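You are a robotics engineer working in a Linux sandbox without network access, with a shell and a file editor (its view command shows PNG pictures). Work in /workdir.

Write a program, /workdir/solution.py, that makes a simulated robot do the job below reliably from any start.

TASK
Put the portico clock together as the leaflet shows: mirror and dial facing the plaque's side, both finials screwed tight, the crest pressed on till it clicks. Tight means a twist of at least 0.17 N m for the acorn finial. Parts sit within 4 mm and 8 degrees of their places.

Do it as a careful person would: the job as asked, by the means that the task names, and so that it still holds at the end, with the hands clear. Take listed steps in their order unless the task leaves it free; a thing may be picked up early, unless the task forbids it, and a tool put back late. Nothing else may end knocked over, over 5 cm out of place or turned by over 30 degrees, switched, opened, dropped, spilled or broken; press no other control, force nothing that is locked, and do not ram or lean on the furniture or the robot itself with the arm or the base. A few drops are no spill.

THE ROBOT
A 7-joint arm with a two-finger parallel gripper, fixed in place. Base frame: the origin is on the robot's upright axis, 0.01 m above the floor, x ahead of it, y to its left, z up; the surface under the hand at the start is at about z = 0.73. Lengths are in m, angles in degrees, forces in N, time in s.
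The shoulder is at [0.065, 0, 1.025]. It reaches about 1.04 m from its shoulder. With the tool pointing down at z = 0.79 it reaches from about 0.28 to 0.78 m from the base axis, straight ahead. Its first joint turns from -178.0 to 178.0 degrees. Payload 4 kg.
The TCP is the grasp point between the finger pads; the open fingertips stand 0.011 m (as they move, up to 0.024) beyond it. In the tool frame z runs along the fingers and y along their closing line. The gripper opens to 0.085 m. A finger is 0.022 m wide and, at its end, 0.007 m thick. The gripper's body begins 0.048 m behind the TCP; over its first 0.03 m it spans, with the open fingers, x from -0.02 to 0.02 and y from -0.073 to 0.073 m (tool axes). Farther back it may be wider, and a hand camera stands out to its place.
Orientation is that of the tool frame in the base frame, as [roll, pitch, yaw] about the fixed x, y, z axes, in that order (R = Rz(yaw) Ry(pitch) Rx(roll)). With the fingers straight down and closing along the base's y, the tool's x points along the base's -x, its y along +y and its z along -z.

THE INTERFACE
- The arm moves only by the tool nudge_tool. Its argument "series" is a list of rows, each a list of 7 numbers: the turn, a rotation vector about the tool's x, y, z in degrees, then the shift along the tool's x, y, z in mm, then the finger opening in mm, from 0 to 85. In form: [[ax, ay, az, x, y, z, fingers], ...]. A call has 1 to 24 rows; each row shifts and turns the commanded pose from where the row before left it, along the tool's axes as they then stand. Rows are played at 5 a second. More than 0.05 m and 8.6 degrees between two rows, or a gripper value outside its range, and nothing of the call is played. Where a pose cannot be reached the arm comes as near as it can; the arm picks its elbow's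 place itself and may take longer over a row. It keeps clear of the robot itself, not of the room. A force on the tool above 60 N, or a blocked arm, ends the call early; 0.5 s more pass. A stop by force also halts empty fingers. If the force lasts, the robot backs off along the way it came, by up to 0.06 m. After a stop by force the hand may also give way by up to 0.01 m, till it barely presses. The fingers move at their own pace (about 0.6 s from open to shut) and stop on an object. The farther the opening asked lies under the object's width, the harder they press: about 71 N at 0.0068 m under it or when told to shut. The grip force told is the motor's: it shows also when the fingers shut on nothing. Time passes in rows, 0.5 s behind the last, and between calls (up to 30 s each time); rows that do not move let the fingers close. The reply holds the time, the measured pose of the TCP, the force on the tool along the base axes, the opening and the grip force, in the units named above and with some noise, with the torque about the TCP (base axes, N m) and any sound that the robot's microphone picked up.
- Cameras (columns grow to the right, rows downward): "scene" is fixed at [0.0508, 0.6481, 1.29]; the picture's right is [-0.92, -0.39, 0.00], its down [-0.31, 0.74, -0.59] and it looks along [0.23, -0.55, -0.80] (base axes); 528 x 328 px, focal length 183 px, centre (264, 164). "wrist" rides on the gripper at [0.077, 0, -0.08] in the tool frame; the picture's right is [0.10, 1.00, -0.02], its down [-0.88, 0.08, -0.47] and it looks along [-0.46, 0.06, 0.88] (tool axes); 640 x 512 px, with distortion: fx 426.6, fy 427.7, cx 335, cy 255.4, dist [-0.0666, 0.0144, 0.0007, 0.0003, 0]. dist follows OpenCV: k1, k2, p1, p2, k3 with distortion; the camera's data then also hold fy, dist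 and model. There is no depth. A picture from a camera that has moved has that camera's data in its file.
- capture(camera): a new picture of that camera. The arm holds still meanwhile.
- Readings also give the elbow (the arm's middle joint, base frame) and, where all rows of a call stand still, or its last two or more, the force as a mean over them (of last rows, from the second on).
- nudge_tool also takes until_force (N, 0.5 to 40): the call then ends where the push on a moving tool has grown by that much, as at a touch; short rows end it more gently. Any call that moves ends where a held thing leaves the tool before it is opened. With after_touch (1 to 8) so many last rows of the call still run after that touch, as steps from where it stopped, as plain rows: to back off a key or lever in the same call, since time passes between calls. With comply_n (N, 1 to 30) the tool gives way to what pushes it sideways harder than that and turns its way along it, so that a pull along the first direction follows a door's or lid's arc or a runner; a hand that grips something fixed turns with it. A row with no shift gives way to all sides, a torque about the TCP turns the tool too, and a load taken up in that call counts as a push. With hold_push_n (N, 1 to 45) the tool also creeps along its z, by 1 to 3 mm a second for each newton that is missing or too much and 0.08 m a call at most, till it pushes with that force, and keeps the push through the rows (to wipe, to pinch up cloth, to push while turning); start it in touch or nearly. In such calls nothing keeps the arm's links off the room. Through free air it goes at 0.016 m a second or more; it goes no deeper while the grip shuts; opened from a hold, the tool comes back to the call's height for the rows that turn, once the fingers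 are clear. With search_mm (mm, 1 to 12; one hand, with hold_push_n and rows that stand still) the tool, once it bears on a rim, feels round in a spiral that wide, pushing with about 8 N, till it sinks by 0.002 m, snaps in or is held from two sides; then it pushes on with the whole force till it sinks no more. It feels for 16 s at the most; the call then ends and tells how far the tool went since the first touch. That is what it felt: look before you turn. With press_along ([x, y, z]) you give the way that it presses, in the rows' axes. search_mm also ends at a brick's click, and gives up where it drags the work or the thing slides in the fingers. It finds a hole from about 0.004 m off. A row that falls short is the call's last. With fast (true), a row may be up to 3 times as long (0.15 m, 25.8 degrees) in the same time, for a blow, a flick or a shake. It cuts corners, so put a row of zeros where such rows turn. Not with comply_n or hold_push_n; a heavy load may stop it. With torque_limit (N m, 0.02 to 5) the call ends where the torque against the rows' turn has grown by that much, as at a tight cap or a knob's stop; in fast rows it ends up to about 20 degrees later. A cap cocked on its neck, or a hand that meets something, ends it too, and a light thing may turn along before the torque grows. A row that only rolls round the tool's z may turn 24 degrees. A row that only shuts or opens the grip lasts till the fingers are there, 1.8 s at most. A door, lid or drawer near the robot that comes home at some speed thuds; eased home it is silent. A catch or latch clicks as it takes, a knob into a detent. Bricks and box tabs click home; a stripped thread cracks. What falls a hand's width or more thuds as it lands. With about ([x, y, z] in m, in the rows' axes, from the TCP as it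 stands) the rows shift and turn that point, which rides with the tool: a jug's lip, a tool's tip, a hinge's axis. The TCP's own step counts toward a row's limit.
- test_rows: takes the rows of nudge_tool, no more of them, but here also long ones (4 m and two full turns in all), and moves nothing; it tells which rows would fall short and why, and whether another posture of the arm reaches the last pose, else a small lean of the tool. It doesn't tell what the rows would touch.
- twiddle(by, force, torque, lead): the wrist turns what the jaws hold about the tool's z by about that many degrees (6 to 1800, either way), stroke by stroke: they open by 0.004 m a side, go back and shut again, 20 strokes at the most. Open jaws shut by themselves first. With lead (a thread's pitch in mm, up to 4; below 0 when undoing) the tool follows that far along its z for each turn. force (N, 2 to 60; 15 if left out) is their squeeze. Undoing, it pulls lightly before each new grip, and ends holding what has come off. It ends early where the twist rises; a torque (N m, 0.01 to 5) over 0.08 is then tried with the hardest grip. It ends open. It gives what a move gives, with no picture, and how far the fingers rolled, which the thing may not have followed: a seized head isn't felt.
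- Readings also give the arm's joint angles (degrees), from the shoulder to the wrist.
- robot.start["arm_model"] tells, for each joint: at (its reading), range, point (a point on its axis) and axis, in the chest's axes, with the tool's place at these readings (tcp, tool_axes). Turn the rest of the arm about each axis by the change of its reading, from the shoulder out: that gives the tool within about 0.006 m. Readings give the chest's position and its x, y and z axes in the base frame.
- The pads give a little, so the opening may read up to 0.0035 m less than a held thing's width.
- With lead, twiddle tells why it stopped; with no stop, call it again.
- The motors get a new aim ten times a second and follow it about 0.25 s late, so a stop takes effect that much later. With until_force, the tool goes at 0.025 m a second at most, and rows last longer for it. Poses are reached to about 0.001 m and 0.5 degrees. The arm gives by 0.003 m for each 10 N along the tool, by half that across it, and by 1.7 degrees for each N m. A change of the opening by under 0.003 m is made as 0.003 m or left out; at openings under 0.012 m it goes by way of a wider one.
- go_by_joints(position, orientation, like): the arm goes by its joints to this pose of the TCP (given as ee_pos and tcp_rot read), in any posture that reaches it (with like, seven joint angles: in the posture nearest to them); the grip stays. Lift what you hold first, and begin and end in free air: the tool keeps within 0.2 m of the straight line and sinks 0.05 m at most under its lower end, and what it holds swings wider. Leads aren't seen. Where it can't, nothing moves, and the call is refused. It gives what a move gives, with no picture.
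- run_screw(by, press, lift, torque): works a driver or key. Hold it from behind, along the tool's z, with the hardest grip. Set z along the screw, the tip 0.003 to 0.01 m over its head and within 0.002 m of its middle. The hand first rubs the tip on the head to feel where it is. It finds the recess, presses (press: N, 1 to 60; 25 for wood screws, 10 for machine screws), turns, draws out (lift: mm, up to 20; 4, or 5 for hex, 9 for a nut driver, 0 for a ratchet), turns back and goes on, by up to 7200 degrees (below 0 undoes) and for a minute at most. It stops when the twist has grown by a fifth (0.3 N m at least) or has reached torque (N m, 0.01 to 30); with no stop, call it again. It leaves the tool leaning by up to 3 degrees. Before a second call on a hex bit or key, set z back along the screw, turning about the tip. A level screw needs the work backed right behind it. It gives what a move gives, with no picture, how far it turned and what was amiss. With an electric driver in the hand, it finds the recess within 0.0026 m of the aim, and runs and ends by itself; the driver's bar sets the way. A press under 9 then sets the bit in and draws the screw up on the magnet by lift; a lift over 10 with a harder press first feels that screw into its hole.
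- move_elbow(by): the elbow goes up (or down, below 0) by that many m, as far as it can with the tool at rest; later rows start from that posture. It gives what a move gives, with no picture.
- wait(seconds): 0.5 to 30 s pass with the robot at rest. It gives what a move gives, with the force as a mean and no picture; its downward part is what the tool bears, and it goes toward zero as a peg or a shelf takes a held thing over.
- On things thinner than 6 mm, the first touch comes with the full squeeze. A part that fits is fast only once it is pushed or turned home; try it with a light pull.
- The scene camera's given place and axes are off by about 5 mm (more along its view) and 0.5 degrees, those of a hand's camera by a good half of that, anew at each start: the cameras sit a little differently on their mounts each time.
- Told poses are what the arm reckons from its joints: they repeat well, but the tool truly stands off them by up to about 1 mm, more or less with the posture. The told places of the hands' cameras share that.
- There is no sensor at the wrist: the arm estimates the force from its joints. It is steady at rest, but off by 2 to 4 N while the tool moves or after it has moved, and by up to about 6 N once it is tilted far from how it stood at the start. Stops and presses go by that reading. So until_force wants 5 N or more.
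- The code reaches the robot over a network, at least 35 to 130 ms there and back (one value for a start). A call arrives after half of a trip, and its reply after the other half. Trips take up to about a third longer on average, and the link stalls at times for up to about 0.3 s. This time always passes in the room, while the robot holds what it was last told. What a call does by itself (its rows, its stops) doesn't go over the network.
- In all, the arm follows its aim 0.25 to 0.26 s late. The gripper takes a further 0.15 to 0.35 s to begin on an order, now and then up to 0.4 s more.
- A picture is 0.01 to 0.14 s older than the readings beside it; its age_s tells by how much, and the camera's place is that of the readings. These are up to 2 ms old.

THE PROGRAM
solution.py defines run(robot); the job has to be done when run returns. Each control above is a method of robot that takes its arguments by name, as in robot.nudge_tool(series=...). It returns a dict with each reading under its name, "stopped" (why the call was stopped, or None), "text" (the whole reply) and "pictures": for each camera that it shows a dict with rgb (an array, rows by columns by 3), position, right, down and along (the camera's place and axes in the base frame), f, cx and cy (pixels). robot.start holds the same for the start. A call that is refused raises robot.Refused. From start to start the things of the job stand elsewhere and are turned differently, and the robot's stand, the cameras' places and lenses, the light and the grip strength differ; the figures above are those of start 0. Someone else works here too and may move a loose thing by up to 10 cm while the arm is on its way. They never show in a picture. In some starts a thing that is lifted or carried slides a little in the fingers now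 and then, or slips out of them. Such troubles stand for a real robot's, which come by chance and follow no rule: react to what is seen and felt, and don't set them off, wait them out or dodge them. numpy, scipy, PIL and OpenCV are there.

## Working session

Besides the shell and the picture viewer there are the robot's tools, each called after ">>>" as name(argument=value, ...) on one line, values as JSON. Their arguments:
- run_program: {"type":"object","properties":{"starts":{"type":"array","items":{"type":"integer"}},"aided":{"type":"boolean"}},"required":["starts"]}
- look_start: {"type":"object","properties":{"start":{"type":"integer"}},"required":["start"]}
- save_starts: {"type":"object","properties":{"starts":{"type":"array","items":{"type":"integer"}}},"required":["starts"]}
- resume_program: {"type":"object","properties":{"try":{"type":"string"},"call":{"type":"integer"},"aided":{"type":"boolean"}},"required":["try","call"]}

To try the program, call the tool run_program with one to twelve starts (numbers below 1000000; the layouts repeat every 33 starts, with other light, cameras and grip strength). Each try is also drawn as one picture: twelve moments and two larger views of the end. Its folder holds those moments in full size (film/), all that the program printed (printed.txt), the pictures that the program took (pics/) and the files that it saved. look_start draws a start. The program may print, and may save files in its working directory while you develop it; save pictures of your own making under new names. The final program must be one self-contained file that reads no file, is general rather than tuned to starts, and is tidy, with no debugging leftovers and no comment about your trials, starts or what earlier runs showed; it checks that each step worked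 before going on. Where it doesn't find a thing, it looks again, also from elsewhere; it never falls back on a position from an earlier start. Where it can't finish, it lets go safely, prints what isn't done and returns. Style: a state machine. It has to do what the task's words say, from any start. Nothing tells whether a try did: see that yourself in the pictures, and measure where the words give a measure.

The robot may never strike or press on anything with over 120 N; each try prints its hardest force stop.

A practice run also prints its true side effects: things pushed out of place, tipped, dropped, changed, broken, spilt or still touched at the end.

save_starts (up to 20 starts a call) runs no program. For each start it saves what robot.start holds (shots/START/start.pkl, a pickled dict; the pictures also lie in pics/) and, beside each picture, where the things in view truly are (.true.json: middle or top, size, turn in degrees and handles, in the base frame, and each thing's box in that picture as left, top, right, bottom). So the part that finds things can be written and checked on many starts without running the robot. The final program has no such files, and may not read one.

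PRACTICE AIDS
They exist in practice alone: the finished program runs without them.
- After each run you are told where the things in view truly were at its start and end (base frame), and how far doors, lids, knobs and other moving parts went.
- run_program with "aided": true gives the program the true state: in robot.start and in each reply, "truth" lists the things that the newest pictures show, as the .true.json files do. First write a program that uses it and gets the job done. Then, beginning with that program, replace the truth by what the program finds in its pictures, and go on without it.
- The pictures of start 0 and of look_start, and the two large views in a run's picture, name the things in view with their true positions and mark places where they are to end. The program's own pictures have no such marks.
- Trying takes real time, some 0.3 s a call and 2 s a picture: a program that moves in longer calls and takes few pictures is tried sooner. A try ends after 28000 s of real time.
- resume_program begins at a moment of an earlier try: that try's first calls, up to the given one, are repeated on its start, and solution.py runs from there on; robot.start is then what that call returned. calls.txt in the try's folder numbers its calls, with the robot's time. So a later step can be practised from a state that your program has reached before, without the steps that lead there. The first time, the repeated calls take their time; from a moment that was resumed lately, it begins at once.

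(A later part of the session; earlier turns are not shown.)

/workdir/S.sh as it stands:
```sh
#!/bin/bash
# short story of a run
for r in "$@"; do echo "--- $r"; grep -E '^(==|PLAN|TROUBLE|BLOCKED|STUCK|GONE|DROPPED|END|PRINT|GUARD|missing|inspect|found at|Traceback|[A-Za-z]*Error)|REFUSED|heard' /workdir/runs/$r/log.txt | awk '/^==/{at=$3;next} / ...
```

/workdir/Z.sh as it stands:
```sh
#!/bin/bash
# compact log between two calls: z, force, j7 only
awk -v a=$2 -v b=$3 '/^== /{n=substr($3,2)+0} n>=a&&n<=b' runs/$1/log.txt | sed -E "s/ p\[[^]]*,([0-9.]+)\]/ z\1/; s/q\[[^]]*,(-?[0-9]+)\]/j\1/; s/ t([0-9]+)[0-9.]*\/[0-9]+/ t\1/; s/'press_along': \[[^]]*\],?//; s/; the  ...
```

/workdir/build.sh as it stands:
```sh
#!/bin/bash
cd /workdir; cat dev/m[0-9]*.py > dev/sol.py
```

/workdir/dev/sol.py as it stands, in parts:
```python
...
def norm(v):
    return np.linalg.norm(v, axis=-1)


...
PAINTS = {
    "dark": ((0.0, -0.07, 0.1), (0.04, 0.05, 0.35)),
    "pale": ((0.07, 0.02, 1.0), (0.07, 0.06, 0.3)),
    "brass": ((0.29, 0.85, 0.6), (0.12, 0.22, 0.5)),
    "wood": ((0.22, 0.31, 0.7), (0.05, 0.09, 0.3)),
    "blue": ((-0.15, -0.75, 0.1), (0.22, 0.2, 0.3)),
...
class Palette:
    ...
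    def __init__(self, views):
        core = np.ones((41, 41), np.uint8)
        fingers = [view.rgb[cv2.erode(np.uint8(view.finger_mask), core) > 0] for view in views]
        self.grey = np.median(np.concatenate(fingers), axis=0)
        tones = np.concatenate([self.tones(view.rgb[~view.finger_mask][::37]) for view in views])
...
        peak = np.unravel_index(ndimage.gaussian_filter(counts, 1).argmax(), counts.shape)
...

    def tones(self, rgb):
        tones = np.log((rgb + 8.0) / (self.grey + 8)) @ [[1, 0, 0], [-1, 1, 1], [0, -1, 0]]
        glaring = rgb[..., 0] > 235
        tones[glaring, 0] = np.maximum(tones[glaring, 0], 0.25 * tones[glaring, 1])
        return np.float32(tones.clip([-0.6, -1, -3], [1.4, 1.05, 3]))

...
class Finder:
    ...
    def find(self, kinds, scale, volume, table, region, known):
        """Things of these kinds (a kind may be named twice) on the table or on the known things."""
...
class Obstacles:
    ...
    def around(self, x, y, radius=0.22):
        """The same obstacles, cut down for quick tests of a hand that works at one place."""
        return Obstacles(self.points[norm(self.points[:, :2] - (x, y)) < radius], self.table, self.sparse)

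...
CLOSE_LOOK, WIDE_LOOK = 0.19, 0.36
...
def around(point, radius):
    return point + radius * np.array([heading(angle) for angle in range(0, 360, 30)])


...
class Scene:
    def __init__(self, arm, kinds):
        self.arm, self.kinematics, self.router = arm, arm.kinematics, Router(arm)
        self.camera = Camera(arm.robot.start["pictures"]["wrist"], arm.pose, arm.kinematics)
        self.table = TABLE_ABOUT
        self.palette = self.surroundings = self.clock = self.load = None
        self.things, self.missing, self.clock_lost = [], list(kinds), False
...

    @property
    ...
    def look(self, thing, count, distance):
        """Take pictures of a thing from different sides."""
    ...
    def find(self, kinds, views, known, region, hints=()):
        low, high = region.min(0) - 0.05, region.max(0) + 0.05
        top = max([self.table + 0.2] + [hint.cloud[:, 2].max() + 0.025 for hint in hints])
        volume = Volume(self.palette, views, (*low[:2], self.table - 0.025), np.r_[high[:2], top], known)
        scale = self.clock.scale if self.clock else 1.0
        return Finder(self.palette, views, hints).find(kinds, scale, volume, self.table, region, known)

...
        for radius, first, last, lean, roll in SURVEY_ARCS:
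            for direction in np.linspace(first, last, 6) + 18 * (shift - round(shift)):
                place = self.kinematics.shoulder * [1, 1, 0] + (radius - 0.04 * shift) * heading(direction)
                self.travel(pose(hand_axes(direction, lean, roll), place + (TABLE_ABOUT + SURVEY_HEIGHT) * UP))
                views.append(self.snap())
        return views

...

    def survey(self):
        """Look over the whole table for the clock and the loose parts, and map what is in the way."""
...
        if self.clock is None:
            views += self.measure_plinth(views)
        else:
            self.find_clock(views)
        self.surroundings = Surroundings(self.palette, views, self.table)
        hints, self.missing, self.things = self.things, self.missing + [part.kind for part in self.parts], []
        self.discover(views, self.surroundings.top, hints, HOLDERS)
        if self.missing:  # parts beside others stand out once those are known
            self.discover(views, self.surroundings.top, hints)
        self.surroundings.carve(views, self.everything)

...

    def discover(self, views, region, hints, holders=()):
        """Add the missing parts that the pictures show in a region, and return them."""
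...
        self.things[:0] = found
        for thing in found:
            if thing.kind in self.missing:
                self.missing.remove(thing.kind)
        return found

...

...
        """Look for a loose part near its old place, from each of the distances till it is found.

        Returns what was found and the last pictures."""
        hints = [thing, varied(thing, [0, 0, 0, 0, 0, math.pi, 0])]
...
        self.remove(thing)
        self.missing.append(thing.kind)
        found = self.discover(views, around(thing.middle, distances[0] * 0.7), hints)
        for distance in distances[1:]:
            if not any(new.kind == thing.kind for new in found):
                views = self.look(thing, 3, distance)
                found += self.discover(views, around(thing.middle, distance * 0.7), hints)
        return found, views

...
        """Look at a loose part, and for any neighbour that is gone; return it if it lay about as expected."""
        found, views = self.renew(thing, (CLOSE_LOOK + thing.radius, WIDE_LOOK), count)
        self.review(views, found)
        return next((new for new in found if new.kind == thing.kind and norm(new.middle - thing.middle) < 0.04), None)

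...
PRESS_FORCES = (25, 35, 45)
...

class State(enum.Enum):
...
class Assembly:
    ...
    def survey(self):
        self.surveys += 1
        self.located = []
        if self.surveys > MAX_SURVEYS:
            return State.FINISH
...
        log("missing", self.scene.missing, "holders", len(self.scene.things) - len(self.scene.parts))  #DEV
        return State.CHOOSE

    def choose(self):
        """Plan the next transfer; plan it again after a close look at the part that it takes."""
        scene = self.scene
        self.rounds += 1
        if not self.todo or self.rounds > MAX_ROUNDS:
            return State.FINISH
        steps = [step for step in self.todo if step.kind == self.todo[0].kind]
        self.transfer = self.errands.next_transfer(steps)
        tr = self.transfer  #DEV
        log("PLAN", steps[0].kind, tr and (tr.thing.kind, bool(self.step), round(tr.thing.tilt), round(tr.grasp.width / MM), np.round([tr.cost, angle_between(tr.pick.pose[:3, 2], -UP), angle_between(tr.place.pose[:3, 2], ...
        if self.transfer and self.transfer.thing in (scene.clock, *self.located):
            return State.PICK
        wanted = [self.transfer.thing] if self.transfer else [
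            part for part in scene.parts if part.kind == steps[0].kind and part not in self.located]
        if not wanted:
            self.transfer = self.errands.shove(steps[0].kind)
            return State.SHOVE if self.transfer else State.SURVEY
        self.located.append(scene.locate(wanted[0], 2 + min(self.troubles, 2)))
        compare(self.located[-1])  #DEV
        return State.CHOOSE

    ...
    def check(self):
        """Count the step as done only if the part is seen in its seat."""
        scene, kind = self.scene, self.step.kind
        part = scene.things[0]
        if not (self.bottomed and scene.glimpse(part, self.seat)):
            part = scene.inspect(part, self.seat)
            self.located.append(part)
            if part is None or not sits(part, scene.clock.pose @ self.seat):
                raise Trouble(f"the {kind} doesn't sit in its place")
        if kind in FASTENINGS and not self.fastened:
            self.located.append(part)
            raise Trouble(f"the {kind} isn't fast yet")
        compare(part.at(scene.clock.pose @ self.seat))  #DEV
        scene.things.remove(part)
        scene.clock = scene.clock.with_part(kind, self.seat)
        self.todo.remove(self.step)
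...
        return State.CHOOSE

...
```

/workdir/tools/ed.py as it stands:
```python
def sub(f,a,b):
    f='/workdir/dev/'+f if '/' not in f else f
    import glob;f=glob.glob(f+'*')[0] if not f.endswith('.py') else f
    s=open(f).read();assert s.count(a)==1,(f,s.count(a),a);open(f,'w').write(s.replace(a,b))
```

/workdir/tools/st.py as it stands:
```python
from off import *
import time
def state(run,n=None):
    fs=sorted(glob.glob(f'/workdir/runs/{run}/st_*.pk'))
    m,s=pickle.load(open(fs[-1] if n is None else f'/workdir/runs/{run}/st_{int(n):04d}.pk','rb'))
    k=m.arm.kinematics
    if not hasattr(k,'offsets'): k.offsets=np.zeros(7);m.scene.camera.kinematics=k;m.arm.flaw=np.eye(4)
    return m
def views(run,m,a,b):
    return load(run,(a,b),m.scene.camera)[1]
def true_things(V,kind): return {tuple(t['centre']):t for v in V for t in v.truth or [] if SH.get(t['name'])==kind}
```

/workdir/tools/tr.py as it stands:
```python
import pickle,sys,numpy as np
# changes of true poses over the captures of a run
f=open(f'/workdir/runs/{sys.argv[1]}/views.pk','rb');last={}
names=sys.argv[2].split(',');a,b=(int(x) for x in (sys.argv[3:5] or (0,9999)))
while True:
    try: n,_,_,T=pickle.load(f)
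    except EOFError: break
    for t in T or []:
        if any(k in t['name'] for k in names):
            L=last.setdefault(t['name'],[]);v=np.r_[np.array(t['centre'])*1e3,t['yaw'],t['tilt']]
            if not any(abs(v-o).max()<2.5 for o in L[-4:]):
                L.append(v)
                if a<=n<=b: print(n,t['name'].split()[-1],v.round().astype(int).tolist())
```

```bash
cd /workdir/tools; cat > e1.py <<'E'
from ed import sub
sub('m32','''        counts, *edges = np.histogram2d(*tones[:, :2].T, bins=75, range=[(-1.5, 1.5)] * 2)
        peak = np.unravel_index(ndimage.gaussian_filter(counts, 1).argmax(), counts.shape)
        common = norm(tones[:, :2] - [edge[i] + 0.02 for edge, i in zip(edges, peak)]) < 0.12
        self.paints = [*PAINTS.values(), (np.median(tones[common], axis=0), (0.06, 0.05, 0.25))]
''','''        reddish = tones[:, 0] > 0.18  # as the table's wood is, unlike the leaflet and the lawn
        counts, *edges = np.histogram2d(*tones[:, :2].T, bins=75, range=[(-1.5, 1.5)] * 2, weights=0.1 + reddish)
        peak = np.unravel_index(ndimage.gaussian_filter(counts, 1).argmax(), counts.shape)
        common = tones[norm((tones[:, :2] - [edge[i] + 0.02 for edge, i in zip(edges, peak)]) / (0.12, 0.2)) < 1]
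        self.paints = [*PAINTS.values(), (np.median(common, axis=0), (0.06, max(0.05, common[:, 1].std()), 0.25))]
''')
sub('m60','''    def renew(self, thing, distances):''','''    def renew(self, thing, distances, count=2):''')
sub('m60','''views = self.look(thing, 2, distances[0])''','''views = self.look(thing, count, distances[0])''')
sub('m60','''    def locate(self, thing):''','''    def locate(self, thing, count):''')
sub('m60','''self.renew(thing, (CLOSE_LOOK + thing.radius, WIDE_LOOK))''','''self.renew(thing, (CLOSE_LOOK + thing.radius, WIDE_LOOK), count)''')
sub('m60','''    def discover(self, views, region, hints, holders=()):
        """Add the missing parts that the pictures show in a region, and return them."""
        found = self.find([*self.missing, *holders], views, self.everything, region, hints)
''','''    def search_nooks(self, kind):
        """Look round the large things for a missing part that they may hide."""
        for thing in self.everything:
            if kind in self.missing and thing.radius > 0.05:
                self.discover(self.look(thing, 3, WIDE_LOOK), around(thing.middle, 0.7 * WIDE_LOOK), ())

    def discover(self, views, region, hints, holders=()):
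        """Add the missing parts that the pictures show in a region, and return them."""
        found = self.find([*self.missing, *holders], views, self.everything, region, hints) if views else []
''')
sub('m60','''around(thing.middle, distances[0] * 0.7), hints) if views else []''','''around(thing.middle, distances[0] * 0.7), hints)''')
sub('m60','''around(thing.middle, distance * 0.7), hints) if views else []''','''around(thing.middle, distance * 0.7), hints)''')
sub('m60','''    def survey(self, shift):
        """Look over the whole table for the clock and the loose parts, and map what is in the way."""
        views = self.overview(shift)
''','''    def survey(self):
        """Look over the whole table for the clock and the loose parts, and map what is in the way."""
        views = self.overview()
''')
sub('m60','''    def overview(self, shift):
        """Pictures of the whole table; `shift` (0 to 1) moves the standpoints."""
        views = []
''','''    def overview(self):
        """Pictures of the whole table, from other standpoints each time."""
        views, shift = [], next(self.shifts) % 1
''')
sub('m60','''        self.things, self.missing, self.clock_lost = [], list(kinds), False
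''','''        self.things, self.missing, self.clock_lost = [], list(kinds), False
        self.shifts = itertools.count(0, 0.4)
''')
sub('m70','''        self.scene.survey(shift=(self.surveys - 1) * 0.4 % 1)
''','''        self.scene.survey()
        self.scene.search_nooks(self.todo[0].kind)
''')
sub('m70','''MAX_SURVEYS, MAX_RUNS = 5, 6
MAX_ROUNDS, MAX_TROUBLES = 30, 12  # for one step of the leaflet''','''MAX_SURVEYS, MAX_ROUNDS, MAX_TROUBLES, MAX_RUNS = 4, 30, 12, 6  # for one step of the leaflet''')
sub('m70','''        self.rounds = self.troubles = 0
        return State.CHOOSE''','''        self.surveys = self.rounds = self.troubles = 0
        return State.CHOOSE''')
sub('m70','''scene.locate(wanted[0]))''','''scene.locate(wanted[0], 2 + min(self.troubles, 2)))''')
E
python e1.py; cd ..; ./build.sh; ./S.sh 025_start155 025_start156 025_start159 025_start160 025_start162; grep -h "^twists" runs/025_*/log.txt | cut -c1-150; cd tools; R=$(ls ../runs | grep -E '^02[45]_'); (echo $R | tr ' ' '\n' | awk 'NR%2' | xargs python surv.py > /tmp/s1.txt 2>&1 &); (echo $R | tr ' ' '\n' | awk 'NR%2==0' | xargs python surv.py > /tmp/s2.txt 2>&1 &)
```

```text
--- 025_start155
  @0 missing [] holders 3
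 urn mirror B F S3.8 S3.4 I0.82 base B F I0.68 column capital bridge
  @274 TROUBLE LIFT the part slipped out of the fingers
 bridge S6.2 finial<finial,102,> finial B finial<finial,102,> finial B drum
  @517 TROUBLE PICK the fingers didnt close on the drum as planned
 drum B F crest [#575 snap]
  @579 PRINT The clock is put together.
  @579 END 0 left; calls 580 sim 1601.1 real 3190 cpu 228 rss 338
--- 025_start156
  @0 missing [] holders 2
 urn<plinth,0,> urn mirror base column capital bridge S12.4 S11.6 finial<finial,102,> finial B R@368
  @368 TROUBLE TIGHTEN nudge_tool was refused: 0.06666666666666667 is not a number from 1 to 45
 I0.65
  @373 TROUBLE CHECK the finial isnt fast yet
 finial finial<finial,102,> finial F
  @453 TROUBLE INSERT the finial didnt find its rod or socket
 B drum crest [#537 snap ]
  @541 PRINT The clock is put together.
  @541 END 0 left; calls 542 sim 1471.4 real 2842 cpu 237 rss 321
--- 025_start159
  @0 missing [] holders 3
 urn mirror base base<base,0,> base column capital bridge finial<finial,102,> finial B finial<None> finial<finial,102,> finial B drum I0.6 crest [#495 snap ]
  @499 PRINT The clock is put together.
  @499 END 0 left; calls 500 sim 1472.3 real 2792 cpu 266 rss 355
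--- 025_start160
  @0 missing [] holders 2
 urn [#64 thud ]
  @63 TROUBLE CARRY the part slipped out of the fingers
 R@65 urn<bridge,0,> urn B mirror I0.54 base column capital [#286 thud ]
  @285 TROUBLE CARRY the part slipped out of the fingers
 capital bridge finial<finial,102,> finial B finial<finial,102,> finial B drum crest<crest,83,>
  @521 TROUBLE PICK the crest isnt where it was seen
 crest<crest,83,> crest [#554 snap ]
  @558 PRINT The clock is put together.
  @558 END 0 left; calls 559 sim 1496.3 real 2883 cpu 226 rss 331
--- 025_start162
  @0 missing [] holders 2
 urn mirror base B S128.9 S114.7
  @121 TROUBLE INSERT the base didnt come to its seat
 B F base R@146 S128.7 S113.8
  @160 TROUBLE INSERT the base didnt come to its seat
 B F column capital S23.6 S23.6 bridge finial<finial,102,> R@318
  @318 TROUBLE CHOOSE the arm stopped: out of reach
 finial<finial,102,> R@323
  @323 TROUBLE CHOOSE the arm stopped: out of reach
 finial<finial,102,> R@330
  @330 TROUBLE CHOOSE the arm stopped: out of reach
 finial<finial,102,> R@337
  @337 TROUBLE CHOOSE the arm stopped: out of reach
 finial<finial,102,> R@344
  @344 TROUBLE CHOOSE the arm stopped: out of reach
  @351 missing [] holders 3
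 finial<finial,102,> finial B finial<finial,102,> R@443
  @443 TROUBLE CHOOSE the arm stopped: out of reach
 finial<finial,102,> R@450
  @450 TROUBLE CHOOSE the arm stopped: out of reach
 finial<finial,102,> R@457
  @457 TROUBLE CHOOSE the arm stopped: out of reach
 finial<finial,102,> R@464
  @464 TROUBLE CHOOSE the arm stopped: out of reach
 finial<finial,102,> R@471
  @471 TROUBLE CHOOSE the arm stopped: out of reach
  @478 missing [] holders 3
 finial<finial,102,> R@525 R@537 finial R@546
  @546 TROUBLE CHOOSE the arm stopped: out of reach
 finial R@553
  @553 TROUBLE CHOOSE the arm stopped: out of reach
 finial R@560
  @560 TROUBLE CHOOSE the arm stopped: out of reach
 finial R@567
  @567 TROUBLE CHOOSE the arm stopped: out of reach
 finial R@574
  @574 TROUBLE CHOOSE the arm stopped: out of reach
  @581 missing [] holders 3
 finial B drum crest<crest,83,> crest [#735 snap]
  @739 PRINT The clock is put together.
twists [ 0.01 -0.01  0.  ] [ 0.1   0.08  0.05 -0.1   0.11  0.13  0.23  0.24] False
twists [0.05 0.   0.06] [0.35 0.36 0.42] True
twists [0.16 0.13 0.25] [ 0.19  0.28  0.09  0.11  0.09  0.08 -0.09 -0.16] False
twists [-0.1  -0.1  -0.15] [0.27 0.29 0.44] True
twists [-0.03 -0.07 -0.01] [0.05 0.18 0.16 0.31 0.31 0.43] True
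twists [0.02 0.09 0.03] [0.06 0.05 0.11 0.18 0.14 0.23 0.4  0.36] True
twists [0.19 0.17 0.22] [0.12 0.09 0.12 0.22 0.28 0.3  0.48] True
twists [0.26 0.19 0.27] [0.09 0.2  0.15 0.09 0.23 0.25 0.17 0.31 0.2  0.26 0.34 0.47] True
twists [ 0.13  0.17 -0.01] [0.02 0.11 0.26 0.39 0.39] True
twists [0.13 0.03 0.05] [0.03 0.12 0.21 0.3  0.13 0.33 0.4 ] True
twists [0.17 0.16 0.08] [-0.02  0.17  0.17  0.16  0.1   0.32  0.35  0.31] True
twists [-0.03 -0.05 -0.08] [0.27 0.23 0.24 0.38 0.35] True
twists [-0.07 -0.07 -0.1 ] [ 0.03 -0.02  0.15  0.3   0.48  0.32] True
twists [ 0.04 -0.07  0.02] [0.1  0.36 0.3  0.28 0.51] True
twists [-0.2  -0.2  -0.24] [0.25 0.04 0.48 0.36] True
twists [-0.01 -0.14 -0.16] [0.   0.09 0.06 0.12 0.32 0.14 0.24 0.35 0.54] True
twists [-0.18 -0.16 -0.21] [-0.1   0.16  0.26  0.28  0.06  0.03  0.07  0.02  0.09 -0.09  0.16 -0.07
twists [-0.09 -0.15 -0.16] [-0.14  0.12  0.06 -0.01 -0.12 -0.04  0.06  0.03  0.04 -0.02 -0.13 -0.2
twists [-0.26 -0.26 -0.25] [ 0.01  0.13  0.2   0.17  0.22  0.02 -0.03 -0.03  0.03  0.07  0.06 -0.06
twists [-0.05 -0.02 -0.04] [-0.03 -0.09 -0.22 -0.14 -0.13 -0.05 -0.09  0.03 -0.07 -0.08  0.16 -0.08
twists [-0.37 -0.33 -0.34] [-0.02  0.12  0.14  0.07  0.18  0.3   0.27  0.15  0.24  0.25  0.21  0.38
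twists [-0.14 -0.16 -0.17] [ 0.07  0.05  0.01 -0.08  0.06  0.38  0.31  0.41] True
twists [-0.19 -0.12 -0.18] [ 0.05 -0.02  0.04  0.04  0.27  0.42  0.35] True
twists [ 0.04  0.08 -0.01] [-0.16 -0.05 -0.01  0.18  0.18  0.33  0.3   0.4 ] True
twists [0.11 0.21 0.02] [-0.03  0.1   0.16  0.34  0.27  0.4 ] True
```

```bash
cd /workdir; grep -c "^twists.*False" runs/025_*/log.txt | grep -v ":0"; grep -A1 "^twists" runs/025_start16[234]/log.txt | grep -B1 False | cut -c1-170; grep -E "== TIGHTEN" runs/025_start1{55,62,63}/log.txt | cut -c1-50; ./Z.sh 025_start156 365 371 170 | head -20; grep -n "def yaws" -A12 dev/*.py | grep -v sol.py | cut -d- -f3-
```

```text
runs/025_start155/log.txt:2
runs/025_start163/log.txt:twists [-0.18 -0.16 -0.21] [-0.1   0.16  0.26  0.28  0.06  0.03  0.07  0.02  0.09 -0.09  0.16 -0.07
runs/025_start163/log.txt-  0.11 -0.02  0.  ] False
--
runs/025_start163/log.txt:twists [-0.09 -0.15 -0.16] [-0.14  0.12  0.06 -0.01 -0.12 -0.04  0.06  0.03  0.04 -0.02 -0.13 -0.2
runs/025_start163/log.txt- -0.1   0.    0.04] False
--
runs/025_start163/log.txt:twists [-0.26 -0.26 -0.25] [ 0.01  0.13  0.2   0.17  0.22  0.02 -0.03 -0.03  0.03  0.07  0.06 -0.06
runs/025_start163/log.txt- -0.1  -0.08  0.16] False
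--
runs/025_start163/log.txt:twists [-0.05 -0.02 -0.04] [-0.03 -0.09 -0.22 -0.14 -0.13 -0.05 -0.09  0.03 -0.07 -0.08  0.16 -0.08
runs/025_start163/log.txt- -0.03 -0.26 -0.11] False
runs/025_start155/log.txt:== TIGHTEN @373 cpu201 r
runs/025_start155/log.txt:== TIGHTEN @395 cpu202 r
runs/025_start155/log.txt:== TIGHTEN @473 cpu211 r
runs/025_start155/log.txt:== TIGHTEN @495 cpu211 r
runs/025_start162/log.txt:== TIGHTEN @427 cpu211 r
runs/025_start162/log.txt:== TIGHTEN @643 cpu282 r
runs/025_start163/log.txt:== TIGHTEN @352 cpu206 r
runs/025_start163/log.txt:== TIGHTEN @388 cpu206 r
runs/025_start163/log.txt:== TIGHTEN @424 cpu207 r
runs/025_start163/log.txt:== TIGHTEN @460 cpu207 r
runs/025_start163/log.txt:== TIGHTEN @496 cpu207 r
runs/025_start163/log.txt:== TIGHTEN @547 cpu210 r
runs/025_start163/log.txt:== TIGHTEN @637 cpu219 r
== SCREW @365
  #366 twidd {'by': 900,'torque': 0.07,'lead': 1.25} t857 z0.9235 F[4.0,-2.19,0.95] M0.09 w34.4/0 j-156 fingers rolled: 900.0 | strokes: 6
screwed to 6.2 False
  #367 twidd {'by': 900,'torque': 0.07,'lead': 1.25} t918 z0.9213 F[2.68,-0.92,-0.1] M-0.02 w34.0/0 j-176 fingers rolled: 570.0 | strokes: 5
screwed to 3.8 False
  #368 twidd {'by': 900,'torque': 0.07,'lead': 1.25} t935 z0.9245 F[2.66,1.12,1.6] M-0.03 w0.0/57 j-6 fingers rolled: 0.0 | strokes: 0 | stopped: the grip shut on nothing
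screwed to 7.0 True
== TIGHTEN @368
  #369 nudge2  t936 z0.9191 F[2.7,-0.3,1.5] M0.07 w0.0/58 j-6 
  #370 nudge2  t938 z0.9198 F[1.87,2.42,1.44] M0.01 w10.8/0 j-6 
  REFUSED nudge_tool 0.06666666666666667 is not a number from 1 to 45
TROUBLE TIGHTEN nudge_tool was refused: 0.06666666666666667 is not a number from 1 to 45
== RECOVER @370
  #371 nudge2  t939 z0.9198 F[1.3,3.99,1.28] M0.01 w10.8/0 j-6 
== RELEASE @371
  #372 nudge2  t941 z0.9193 F[0.24,2.04,0.49] M-0.07 w36.8/0 j-7 
  #373 nudge4  t942 z0.9692 F[2.8,-1.9,-0.8] M-0.11 w36.8/0 j-9 
dev/devlog.py:53:def yaws(m):
    import sol
    r=ROBOT[0]
    if not r.truth or not os.path.exists('/workdir/YAWS'): return
    r.capture(camera='wrist');p=m.arm.pose[:3,3]
    f=min([t for t in r.truth if t['name']=='acorn finial'],key=lambda t:np.linalg.norm(p-t['centre']),default={'yaw':None})
    log('yaws',round(sol.bearing(m.arm.pose[:3,0])),f['yaw'],[t['yaw'] for t in r.truth if t['name'] in('clock bridge','clock plinth')],m.arm.moment)
```

```bash
cd /workdir; grep -E "#(36[4-9]|370) " runs/025_start156/log.txt | cut -c1-260; python tools/tr.py 025_start156 finial,plinth 355 400;  ./Z.sh 025_start156 373 392 170 | grep -v -E "nudge|go_by" | head -30; echo; ./Z.sh 025_start155 369 395 150 | grep -E "twidd|screwed|yaws|push" | sed -E 's/\{[^}]*\}//' | head -40
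```

```text
  #364 nudge3 {'until_force': 8} t791.6/1370 p[0.4435,0.3103,0.93] F[3.2,0.7,1.0] M0.0 w23.2/80 q[42,30,6,88,-3,62,4] 
  #365 nudge10 {'until_force': 6} t794.3/1379 p[0.4442,0.311,0.9256] F[3.6,-0.4,1.6] M-0.01 w23.2/80 q[42,31,5,87,-3,62,5] stopped in row 10: the force on the tool changed by as much as was asked; the commanded pose now lies on the row's line,as far along as t
  #366 twidd {'by': 900,'torque': 0.07,'lead': 1.25} t857.5/1544 p[0.4436,0.3104,0.9235] F[4.0,-2.19,0.95] M0.09 w34.4/0 q[65,35,43,90,-26,65,-156] fingers rolled: 900.0 | strokes: 6
  #367 twidd {'by': 900,'torque': 0.07,'lead': 1.25} t918.8/1686 p[0.4438,0.3106,0.9213] F[2.68,-0.92,-0.1] M-0.02 w34.0/0 q[76,80,118,90,-79,117,-176] fingers rolled: 570.0 | strokes: 5
  #368 twidd {'by': 900,'torque': 0.07,'lead': 1.25} t935.6/1734 p[0.4434,0.3118,0.9245] F[2.66,1.12,1.6] M-0.03 w0.0/57 q[82,59,90,90,-58,89,-6] fingers rolled: 0.0 | strokes: 0 | stopped: the grip shut on nothing
  #369 nudge2  t936.5/1735 p[0.444,0.3121,0.9191] F[2.7,-0.3,1.5] M0.07 w0.0/58 q[82,59,90,90,-58,88,-6] 
  #370 nudge2  t938.1/1739 p[0.442,0.3147,0.9198] F[1.87,2.42,1.44] M0.01 w10.8/0 q[82,59,90,90,-58,88,-6] 
362 finial [444, 310, 930, -126, 0]
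377 plinth [517, 326, 818, -145, 0]
377 finial [456, 283, 909, -138, 0]
== CHECK @373
clock 0.16 [2.2,1.8,0.0,0.0,0.0,-2.3]
clock 0.6 [2.0,18.6,0.0,0.0,0.0,9.4]
sighted [-0.3,0.2,0.3,0.0,0.0,0.0]
inspect [0.3,-0.4,2.8,-0.6,0.1,1.6] 0.65
TROUBLE CHECK the finial isn't fast yet
== RECOVER @389
== CHOOSE @390
PLAN finial ('finial', True, 1, 23, [1.8, 0.6, 0.0, 0.3, 0.9])
== PICK @390
standoff [ 0.5 -0.3  0.3] 0.71
load planar [-0.1 -0.2 -0.1] 0.61
grip 22.9 23.2 80.7 [0.2,0.1,0.1,-0.2,-0.1,-0.0] 0.64
   truth finial [-0.7, -0.4, 0.0] tilt 0.8 0 yaw 146.0 -138.0 

  #371 twidd  t933 z0.9118 F[-1.29,0.53,2.22] M0.12 w33.1/0 j-162 fingers rolled: 900.0 | strokes: 6
screwed to 4.2 False
  #372 twidd  t1004 z0.9089 F[0.43,-0.44,0.0] M-0.15 w34.6/0 j-164 fingers rolled: 900.0 | strokes: 6
screwed to 1.3 False
  #373 twidd  t1039 z0.9086 F[-1.69,-2.27,1.61] M-0.05 w33.8/0 j-27 fingers rolled: 191.0 | strokes: 4 | stoppe
screwed to 0.9 True
  #376 nudge4  t1043 z0.9092 F[-3.58,-5.17,13.4] M0.0 w22.3/50 j-27 
yaws 25 29.0 [-26.0, 154.0] 0.0
  #378 nudge3  t1044 z0.9089 F[-3.1,-5.9,16.8] M0.1 w22.3/50 j-30 
yaws 21 27.0 [-26.0, 154.0] 0.1
  #380 nudge3  t1046 z0.9079 F[-4.4,-5.2,15.5] M0.08 w22.3/50 j-35 
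yaws 16 26.0 [-26.0, 154.0] 0.08
  #382 nudge3  t1047 z0.9069 F[-1.5,-4.2,14.8] M0.05 w22.3/50 j-38 
yaws 12 26.0 [-26.0, 154.0] 0.05
  #384 nudge3  t1049 z0.9061 F[0.2,-2.5,16.2] M-0.1 w22.0/50 j-42 
yaws 7 26.0 [-26.0, 154.0] -0.1
  #386 nudge3  t1050 z0.9056 F[-0.2,-2.3,14.9] M0.11 w22.0/50 j-46 
yaws 3 26.0 [-26.0, 154.0] 0.11
  #388 nudge3  t1051 z0.9054 F[-1.7,-3.0,14.8] M0.13 w22.0/50 j-50 
yaws -1 23.0 [-26.0, 154.0] 0.13
  #390 nudge3  t1053 z0.9052 F[-2.8,-4.2,17.6] M0.23 w21.6/50 j-54 
yaws -6 19.0 [-26.0, 154.0] 0.23
  #392 nudge3  t1054 z0.9049 F[-3.2,-4.2,16.9] M0.24 w21.6/50 j-58 
yaws -10 15.0 [-26.0, 154.0] 0.24
  #394 nudge4  t1056 z0.9048 F[-0.35,-1.84,5.38] M0.16 w21.6/50 j-58 
  #395 twidd  t1067 z0.9048 F[-0.09,-1.74,1.77] M0.03 w32.4/0 j-59 fingers rolled: 0.0 | strokes: 2 | stopped: 
screwed to -2.9 True
  #398 nudge4  t1071 z0.9095 F[-3.88,-2.94,13.93] M0.06 w22.0/50 j-58 
yaws -11 12.0 [-26.0, 154.0] 0.06
  #400 nudge3  t1072 z0.9091 F[-3.5,-4.5,17.3] M0.39 w22.0/50 j-62 
yaws -15 11.0 [-26.0, 154.0] 0.39
  #402 nudge3  t1073 z0.9089 F[-1.6,-3.6,14.8] M0.4 w22.0/50 j-66 
yaws -20 8.0 [-26.0, 154.0] 0.4
  #404 nudge3  t1075 z0.9085 F[-2.1,-4.8,15.1] M0.46 w22.0/51 j-70 
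yaws -24 7.0 [-26.0, 154.0] 0.46
  #406 nudge4  t1076 z0.9085 F[0.44,-2.37,4.58] M0.37 w22.0/50 j-70 
```

```bash
cd /workdir; ./Z.sh 025_start163 345 575 150 | grep -E "twidd|screwed|yaws|^==|grip|push" | awk '/^yaws/{printf "%s/%d ", $2,$3; next} /nudge/{match($0,/z0\.[0-9]+/); z=substr($0,RSTART+4,RLENGTH-4); match($0,/ w[0-9.]+/); printf "(%s%s)", z, substr($0,RSTART,RLENGTH); next} {print "\n" $0}' | sed -E 's/\{[^}]*\}//' | grep -v '^$' | cut -c1-420 | head -50; grep -h twidd runs/02[145]_*/log.txt | grep -o "stopped:.*" | cut -c1-110 | sort | uniq -c; grep -h twidd runs/02[145]_*/log.txt | grep -o "q\[[^]]*\]" | awk -F, '{a=$3<0?-$3:$3; h[int(a/15)*15]++} END{for(k=0;k<=120;k+=15) printf "%d:%d ",k,h[k]}'; grep -l move_elbow runs/*/log.txt runs/*/calls.txt | head
```

```text
== INSERT @348
== SCREW @351
  #352 twidd  t805 z0.9205 F[2.29,-0.86,0.99] M-0.25 w34.0/0 j2 fingers rolled: 2.0 | strokes: 2 | stopped: the
screwed to 7.4 True
== TIGHTEN @352
(148 w22.4)37/-119 (147 w22.4)33/-123 (144 w22.4)28/-127 (142 w22.8)23/-131 (138 w22.8)18/-136 (135 w23.1)14/-140 (134 w23.1)9/-144 (135 w23.6)5/-149 (137 w23.6)0/-154 (138 w23.6)-4/-159 (139 w24.0)-9/-163 (14 w24.0)-13/-168 (141 w24.5)-17/-173 (141 w24.8)-22/-178 (141 w25.2)-27/176 (138 w25.2)-31/171 (138 w25.2)
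== SCREW @387
  #388 twidd  t842 z0.915 F[1.39,0.45,0.3] M-0.03 w36.0/0 j-61 fingers rolled: 2.0 | strokes: 2 | stopped: the 
screwed to 2.0 True
== TIGHTEN @388
(152 w24.5)-36/168 (152 w24.5)-40/163 (151 w24.5)-44/158 (147 w24.8)-49/153 (15 w24.5)-53/148 (15 w24.5)-57/143 (149 w24.5)-62/138 (149 w24.5)-66/134 (148 w24.5)-71/129 (148 w24.0)-75/124 (144 w24.0)-79/120 (144 w24.0)-84/116 (144 w24.0)-88/111 (143 w24.0)-93/106 (142 w24.0)-97/102 (141 w23.6)-101/98 (141 w23.6)
== SCREW @423
  #424 twidd  t882 z0.9137 F[3.65,-0.64,0.7] M-0.26 w35.2/0 j-154 fingers rolled: 74.0 | strokes: 2 | stopped: 
screwed to 0.7 True
== TIGHTEN @424
(149 w24.8)-53/15 (146 w24.5)-58/10 (144 w24.5)-62/4 (142 w24.5)-66/-1 (141 w24.5)-71/-6 (14 w24.0)-75/-10 (139 w24.0)-80/-15 (138 w24.0)-84/-20 (137 w24.0)-89/-24 (135 w24.0)-93/-29 (135 w23.6)-97/-33 (133 w23.6)-102/-38 (131 w23.1)-107/-42 (126 w23.1)-111/-46 (124 w22.8)-116/-51 (123 w22.8)-120/-55 (123 w22.8)
== SCREW @459
  #460 twidd  t935 z0.9134 F[2.25,-1.06,0.49] M-0.18 w54.1/0 j0 fingers rolled: 12.0 | strokes: 2 | stopped: th
screwed to 0.3 True
== TIGHTEN @460
(148 w22.8)38/-76 (147 w22.8)33/-79 (144 w22.8)29/-83 (143 w22.8)24/-88 (139 w22.8)20/-92 (137 w22.8)15/-96 (135 w23.1)10/-100 (133 w23.1)6/-104 (131 w23.6)1/-109 (13 w23.6)-3/-113 (129 w23.6)-8/-118 (13 w23.6)-12/-122 (13 w24.0)-17/-127 (13 w24.0)-21/-132 (13 w24.0)-25/-137 (129 w24.0)-30/-142 (13 w24.0)
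== SCREW @495
  #496 twidd  t977 z0.914 F[1.19,-0.44,1.04] M-0.23 w55.6/0 j-66 fingers rolled: 2.0 | strokes: 2 | stopped: th
screwed to 0.9 True
== TIGHTEN @496
(145 w24.0)-39/-151 (143 w24.0)-43/-156 (142 w24.0)-48/-160 (141 w24.0)-52/-165 (14 w24.0)-56/-169 (139 w24.0)-61/-174 (138 w24.0)-65/-179 (137 w24.0)-69/176 (137 w24.0)-74/172 (137 w24.0)-78/167 (136 w24.0)-83/163 (135 w24.0)-87/158 (134 w23.6)-92/153 (133 w23.6)-96/149 (133 w23.6)
== RELEASE @527
== CHECK @529
== RECOVER @536
== CHOOSE @537
== PICK @537
grip 22.6 22.8 33.7 [-0.6,-0.2,0.0,0.2,0.1,-0.1] 0.6
== SCREW @544
  #545 twidd  t1101 z0.9188 F[2.78,-1.25,0.86] M-0.06 w34.8/0 j-102 fingers rolled: 900.0 | strokes: 6
screwed to 4.9 False
  #546 twidd  t1162 z0.9162 F[2.54,-0.9,3.09] M-0.13 w34.3/0 j-175 fingers rolled: 810.0 | strokes: 6
screwed to 2.3 False
  #547 twidd  t1199 z0.9157 F[1.89,1.07,0.46] M0.11 w33.7/0 j-40 fingers rolled: 245.0 | strokes: 4 | stopped: 
screwed to 1.7 True
== TIGHTEN @547
(157 w22.8)-8/-2 (158 w22.8)-12/-6 (156 w22.8)-17/-9 (148 w22.8)-22/-9 (143 w22.8)-26/-9 (137 w22.4)-31/-9 (136 w22.4)-35/-12 (134 w22.4)-39/-15 (132 w22.4)-44/-19 (132 w22.4)
== RELEASE @568
== CHECK @570
== CHOOSE @571
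      1 stopped: the grip shut on nothing
     54 stopped: the twist at the wrist rose to the torque asked for
0:40 15:44 30:56 45:9 60:1 75:0 90:1 105:1 120:0 runs/009_start100/calls.txt
runs/009_start103/calls.txt
runs/009_start131/calls.txt
```

```bash
cd /workdir; awk '/^== /{n=substr($3,2)+0} n>=335&&n<=352' runs/025_start163/log.txt | grep -v -E "capture|yaws" | sed -E "s/\{[^}]*\}//; s/q\[[^]]*\]//" | cut -c1-130 | tail -36; grep -E "#54[4-7] " runs/025_start163/log.txt | sed -E "s/\{[^}]*\}//" | cut -c1-130; grep -h -B1 -A1 move_ runs/009_start1{00,03}/log.txt | cut -c1-170 | head -12
```

```text
  #346 go_by  t787.2/1379 p[0.4469,0.2826,0.9302] F[1.0,-1.5,-0.6] M-0.31 w22.4/34  
  #347 go_by  t788.2/1382 p[0.4519,0.284,0.9364] F[0.6,-0.7,0.3] M-0.23 w22.4/34  
slip 1.1 0.34 | [-2.4,-2.1,-2.3,12.5,-14.2,-0.0] 0.51 was 0.62
   truth finial [-1.6, -1.7, -1.8] tilt 19.1 20 yaw 145.7 -114.0 
clock 0.54 [0.0,-0.3,-0.0,0.0,0.0,-0.1]
   truth plinth [-0.2, -0.5, 0.6] tilt 0.0 0 yaw -63.7 -64.0 
== INSERT @348 cpu206 rss331
  #349 nudge5  t790.2/1388 p[0.4564,0.2887,0.9314] F[2.5,0.1,1.3] M-0.4 w22.4/34  
  #350 nudge3  t791.4/1390 p[0.4566,0.2884,0.9257] F[3.1,-1.1,0.9] M-0.38 w22.4/34  
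  #351 nudge10  t794.3/1402 p[0.4566,0.288,0.9206] F[2.8,-0.7,0.7] M-0.19 w22.4/34  stopped in row 10: the force on the tool chang
BLOCKED at -2.0 aside 0.7
== SCREW @351 cpu206 rss331
  #352 twidd  t805.2/1438 p[0.4562,0.2877,0.9205] F[2.29,-0.86,0.99] M-0.25 w34.0/0  fingers rolled: 2.0 | strokes: 2 | stopped: t
screwed to 7.4 True
== TIGHTEN @352 cpu206 rss331
  #353 nudge2  t806.2/1438 p[0.4564,0.2879,0.9148] F[2.4,0.8,0.3] M-0.18 w34.0/0  
  #354 nudge2  t807.5/1442 p[0.4565,0.2878,0.9148] F[2.22,1.02,0.54] M-0.16 w22.4/33  
  #355 nudge4  t809.0/1450 p[0.4565,0.2878,0.9148] F[0.57,-0.16,10.18] M-0.21 w22.4/34  
  #357 nudge3  t810.2/1457 p[0.4566,0.2877,0.9147] F[1.3,-2.0,12.1] M-0.28 w22.4/34  
  #359 nudge3  t811.5/1464 p[0.4568,0.2876,0.9144] F[-1.2,-1.9,12.5] M-0.02 w22.4/34  
  #361 nudge3  t812.8/1470 p[0.4567,0.2876,0.9142] F[0.3,-0.4,10.7] M0.08 w22.8/34  
  #363 nudge3  t814.1/1477 p[0.4567,0.2875,0.9138] F[1.7,-1.5,11.3] M0.1 w22.8/34  
  #365 nudge3  t815.4/1485 p[0.4567,0.2873,0.9135] F[1.7,-2.6,11.7] M-0.12 w23.1/34  
  #367 nudge3  t816.7/1496 p[0.4567,0.287,0.9134] F[1.1,-3.0,11.9] M-0.15 w23.1/34  
  #369 nudge3  t818.0/1504 p[0.4567,0.287,0.9135] F[-0.1,-2.4,12.4] M-0.11 w23.6/34  
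  #371 nudge3  t819.3/1512 p[0.4566,0.2869,0.9137] F[-0.4,-3.1,12.2] M-0.16 w23.6/34  
  #373 nudge3  t820.6/1519 p[0.4567,0.2868,0.9138] F[0.2,-4.0,13.3] M-0.09 w23.6/34  
  #375 nudge3  t821.9/1526 p[0.4567,0.2867,0.9139] F[-0.2,-4.9,13.4] M-0.27 w24.0/35  
  #377 nudge3  t823.2/1533 p[0.4567,0.2867,0.914] F[0.2,-3.2,11.2] M-0.02 w24.0/34  
  #379 nudge3  t824.5/1541 p[0.4569,0.2866,0.9141] F[-0.2,-5.8,12.2] M-0.25 w24.5/34  
  #381 nudge3  t825.8/1548 p[0.4571,0.2865,0.9141] F[0.6,-5.6,12.6] M-0.07 w24.8/34  
  #383 nudge3  t827.2/1556 p[0.4572,0.2863,0.9141] F[0.6,-4.5,11.9] M-0.2 w25.2/34  
  #385 nudge3  t828.5/1564 p[0.4574,0.2862,0.9138] F[-0.5,-5.5,12.2] M-0.18 w25.2/34  
twists [-0.18 -0.16 -0.21] [-0.1   0.16  0.26  0.28  0.06  0.03  0.07  0.02  0.09 -0.09  0.16 -0.07
  0.11 -0.02  0.  ] False
  #387 nudge4  t830.0/1573 p[0.4574,0.2862,0.9138] F[1.08,-4.12,3.57] M-0.18 w25.2/34  
  #544 capture v183
  #545 twidd  t1101.9/2641 p[0.452,0.2847,0.9188] F[2.78,-1.25,0.86] M-0.06 w34.8/0 q[52,30,25,93,-14,58,-102] fingers rolled: 900
  #546 twidd  t1162.5/2833 p[0.4514,0.2842,0.9162] F[2.54,-0.9,3.09] M-0.13 w34.3/0 q[70,38,55,94,-33,64,-175] fingers rolled: 810
  #547 twidd  t1199.2/2943 p[0.4516,0.2843,0.9157] F[1.89,1.07,0.46] M0.11 w33.7/0 q[43,30,10,92,-5,57,-40] fingers rolled: 245.0 
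  #6 nudge5  t10.8/9 p[0.3862,0.3245,1.0892] F[0.0,0.6,1.0] w85.1/0 q[63,21,28,74,-10,87,-81] 
  #7 move_ {'by': 0.3} t11.7/9 p[0.3864,0.3245,1.0892] F[-0.1,0.6,0.9] w85.1/0 q[63,21,28,74,-10,87,-81] out of reach,approached as far as the arm can: row 1
  #8 capture v2
  #9 nudge5  t13.6/12 p[0.4694,0.2107,1.0898] F[1.0,0.9,-0.1] w85.1/0 q[50,22,36,74,-13,88,-78] 
  #10 move_ {'by': 0.3} t15.2/13 p[0.4693,0.2111,1.0899] F[1.2,0.7,-0.1] w85.1/0 q[39,20,18,74,-6,87,-84] out of reach,approached as far as the arm can: row 1
  #11 capture v3
--
  #14 nudge5  t19.0/16 p[0.5158,-0.0646,1.0889] F[0.9,0.9,0.7] w85.1/0 q[12,22,31,74,-11,87,-80] 
  #15 move_ {'by': 0.3} t19.9/17 p[0.5155,-0.064,1.0891] F[0.9,0.8,1.0] w85.1/0 q[12,21,31,74,-11,87,-80] out of reach,approached as far as the arm can: row 1
  #16 capture v5
--
  #24 nudge6  t36.7/28 p[0.3211,0.5179,1.0893] F[0.3,-0.3,0.4] w85.1/0 q[52,37,-26,50,16,91,81] 
```

```bash
cd /workdir; cat > tools/tight.py <<'E'
import re,sys,glob,numpy as np
for f in sorted(glob.glob(f'/workdir/runs/{sys.argv[1]}*/log.txt')):
    T=open(f).read()
    for blk in re.findall(r'== TIGHTEN.*?(?:True|False)\n',T,re.S):
        Y=re.findall(r'p\[[^]]*,([0-9.]+)\] F\[[^]]*,(-?[0-9.]+)\] M(-?[0-9.]+) w([0-9.]+)/(\d+)[^\n]*\n[^\n]*capture[^\n]*\nyaws (-?\d+) (-?[0-9.]+) \[(-?[0-9.]*)',blk)
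        if not Y or len(Y)>15: continue
        idle=np.mean([float(x) for x in re.search(r'twists \[([^]]*)\]',blk)[1].split()])
        Y=np.array([[float(x or 0) for x in y] for y in Y]);w=lambda a:(a+180)%360-180
        print(f[-11:-8],'g%d'%Y[0,4],' '.join('%d/%.0f/%.0f'%(w(Y[0,6]-y[6]),(Y[0,0]-y[0])*1e4,(y[2]-idle)*100) for y in Y[1:]),blk[-5:-1])
E
python tools/tight.py 025
```

```text
155 g50 2/3/10 3/13/8 3/23/5 3/31/-10 3/36/11 6/38/13 10/40/23 14/43/24 alse
155 g50 1/4/35 4/6/36 5/10/42 True
155 g49 3/1/19 6/4/28 7/11/9 7/18/11 7/27/9 7/33/8 7/38/-9 7/48/-16 alse
155 g49 2/5/27 6/6/29 9/9/44 True
156 g81 4/0/5 9/1/18 13/2/16 18/3/31 22/4/31 26/5/43 True
156 g81 4/1/6 8/2/5 12/3/11 16/4/18 20/5/14 24/6/23 27/8/40 31/9/36 True
157 g84 5/0/12 9/0/9 14/0/12 18/4/22 22/4/28 26/4/30 31/5/48 True
157 g84 4/1/9 8/1/20 13/1/15 17/1/9 19/3/23 19/6/25 19/12/17 19/15/31 19/17/20 21/19/26 24/21/34 26/23/47 True
159 g92 4/0/2 8/1/11 12/1/26 15/2/39 18/1/39 True
159 g93 4/1/3 6/6/12 7/9/21 9/11/30 13/13/13 17/14/33 19/16/40 True
160 g80 3/3/-2 6/5/17 10/8/17 12/11/16 15/13/10 17/16/32 21/17/35 24/18/31 True
160 g81 4/0/27 8/0/23 12/0/24 15/0/38 16/0/35 True
161 g68 4/0/3 8/1/-2 13/1/15 17/1/30 21/2/48 23/4/32 True
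161 g67 4/1/10 8/1/36 13/1/30 17/2/28 21/2/51 True
162 g73 5/0/25 9/1/4 13/1/48 17/2/36 True
162 g74 0/6/0 0/14/9 3/16/6 8/17/12 11/18/32 16/18/14 19/18/24 23/18/35 27/20/54 True
163 g34 5/2/-2 9/3/12 14/4/14 18/5/7 23/6/18 28/7/30 33/8/27 37/8/15 42/8/24 46/9/25 51/10/21 56/11/38 60/12/40 True
163 g34 4/-1/7 7/1/5 7/9/1 7/14/-8 7/20/6 10/21/38 13/23/31 17/25/41 True
163 g34 0/10/5 0/15/-2 3/17/4 7/19/4 11/20/27 14/22/42 18/22/35 True
164 g53 5/1/-16 9/1/-5 13/2/-1 18/2/18 22/2/18 25/3/33 27/9/30 27/11/40 True
164 g53 4/0/-3 8/0/10 12/1/16 16/1/34 19/3/27 20/4/40 True
```

```bash
cd /workdir; python - <<'E'
import re,glob
R=[]
for f in sorted(glob.glob('/workdir/runs/02[145]*/log.txt')):
    L=[l for l in open(f) if ' q[' in l]
    for a,b in zip(L,L[1:]):
        if 'twidd' in b and 'stopped' not in b:
            qa,qb=(eval(re.search(r' q(\[[^]]*\])',x)[1]) for x in (a,b))
            R.append((qa[6],qb[6],qa[2],qb[2],int(float(re.search(r'rolled: ([0-9.]+)',b)[1])),int(re.search(r'strokes: (\d+)',b)[1])))
print(' '.join('%d>%d:%d>%d(%d/%d)'%r for r in sorted(R)[::2]))
E
sed -n 1,73p dev/m10*.py
```

```text
-170>-176:30>38(730/5) -167>-167:30>29(900/6) -166>-166:32>34(900/6) -166>-157:30>26(710/5) -165>-157:28>25(890/6) -164>-174:34>34(730/5) -164>-165:36>36(720/5) -163>-164:39>36(900/6) -163>-163:28>27(900/6) -163>-162:36>38(900/6) -162>-175:41>56(740/5) -162>-163:28>28(720/5) -162>-163:30>30(720/5) -162>-162:31>30(720/5) -162>-161:36>39(900/6) -161>-176:39>49(740/5) -161>-161:20>20(720/5) -160>-162:41>38(900/6) -160>-159:21>21(720/5) -159>-168:34>34(730/5) -159>-159:21>21(720/5) -158>-158:26>27(900/6) -157>-160:37>34(900/6) -157>-157:27>27(900/6) -156>-156:21>22(900/6) -155>-154:16>17(720/5) -148>-157:23>26(730/5) -15>-166:-28>32(900/6) -12>-170:-16>30(900/6) -8>-164:-16>36(900/6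) -8>-158:-2>26(880/6) -7>-149:-28>22(880/6) -5>-162:-15>33(900/6) -2>-161:-16>30(900/6) -2>-159:0>31(890/6) 0>-162:-1>36(900/6) 0>-162:8>41(900/6) 1>-156:-16>21(890/6) 2>-162:-1>31(900/6) 3>-166:6>33(900/6) 4>-165:26>28(890/6) 5>-164:13>38(900/6) 5>-162:9>36(900/6) 5>-156:5>43(900/6) 6>-164:11>34(900/6) 10>-160:20>41(900/6) 11>-163:25>39(900/6) 14>-162:29>35(900/6) 64>-102:-5>25(900/6)
# ------------------------------------------------------------------------------------------------
# Arm
# ------------------------------------------------------------------------------------------------
class Kinematics:
    """The arm as shoulder, elbow and wrist: close enough to choose postures and foresee paths."""

    AXES = ((2, 1), (1, 1), (2, -1), (1, 1), (2, -1), (1, 1), (2, -1))
    MIN_BEND = 20

    def __init__(self, start):
        model = start["arm_model"]
        points = np.array(model["point"]) + start["chest position"]
        self.shoulder = np.array([points[0, 0], points[0, 1], points[1, 2]])
        self.upper = norm(points[3] - points[1])
        self.fore = norm(points[5] - points[3])
        self.hand = norm(np.add(model["tcp"], start["chest position"]) - points[5])
        self.low, self.high = np.array(model["range"]).T + [[6], [-6]]
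        self.low[3] = self.MIN_BEND
        self.flange = np.eye(3)
        self.offsets = np.zeros(7)  # how far the joints truly stand from their readings
        twist = self.forward(model["at"])[0][:3, :3].T @ np.array(model["tool_axes"]).T
        self.flange = rot(UP, 90 * round(bearing(twist[:, 0]) / 90))

    @classmethod
    def joint(cls, index, angle):
        axis, sign = cls.AXES[index]
        c, s = math.cos(math.radians(angle)), math.sin(math.radians(sign * angle))
        return np.array([[c, -s, 0], [s, c, 0], [0, 0, 1]] if axis == 2 else
                        [[c, 0, s], [0, 1, 0], [-s, 0, c]])

    def forward(self, q):
        """Tool pose, elbow and wrist at these joint angles."""
        R = self.joint(0, q[0]) @ self.joint(1, q[1])
        elbow = self.shoulder + self.upper * R[:, 2]
        R = R @ self.joint(2, q[2]) @ self.joint(3, q[3])
        wrist = elbow + self.fore * R[:, 2]
        R = R @ self.joint(4, q[4]) @ self.joint(5, q[5]) @ self.joint(6, q[6])
        return pose(R @ self.flange, wrist + self.hand * R[:, 2]), elbow, wrist

    def flaw(self, q):
        """The small motion from the tool's told pose to its true one."""
        return self.forward(q + self.offsets)[0] @ inv(self.forward(q)[0])

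    def postures(self, T, slack=0):
        """The joint angles, elbow up, that put the tool at T; `slack` widens the joints' ranges."""
        w = T[:3, 3] - self.hand * T[:3, 2] - self.shoulder
        out, reach = math.hypot(w[0], w[1]), math.hypot(*w)
        cosine = (reach ** 2 - self.upper ** 2 - self.fore ** 2) / (2 * self.upper * self.fore)
        if abs(cosine) > 1 + slack / 200 or out < 0.2 - slack / 200:
            return []
        bend = math.acos(np.clip(cosine, -1, 1))
        lean = math.atan2(out, w[2]) - math.asin(self.fore * math.sin(bend) / reach)
        R = (self.joint(0, bearing(w)) @ self.joint(1, math.degrees(lean + bend))).T
        R = R @ T[:3, :3] @ self.flange.T
        found = []
        for side in (1, -1):
            q5, q6 = -bearing(side * R[:, 2]), side * math.degrees(math.acos(min(R[2, 2], 1)))
            q7 = -bearing((self.joint(4, q5) @ self.joint(5, q6)).T @ R[:, 0])
            q = np.array([bearing(w), math.degrees(lean), 0, math.degrees(bend), q5, q6, q7])
            if (q > self.low - slack).all() and (q < self.high + slack).all():
                found.append(q)
        return sorted(found, key=lambda q: abs(q[4]))

    def strain(self, q):
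        """A cost for postures near the joints' ends, with a wrung wrist or a low elbow."""
        spare = np.minimum(q - self.low, self.high - q)
        wrung = abs(q[4]) / 120 + 0.6 * (q[5] < 0)
        return np.maximum(1 - spare / 20, 0).sum() + wrung + max(q[1] - 70, 0) / 20

    def outreach(self, points):
        return norm((points - self.shoulder)[..., :2])
```

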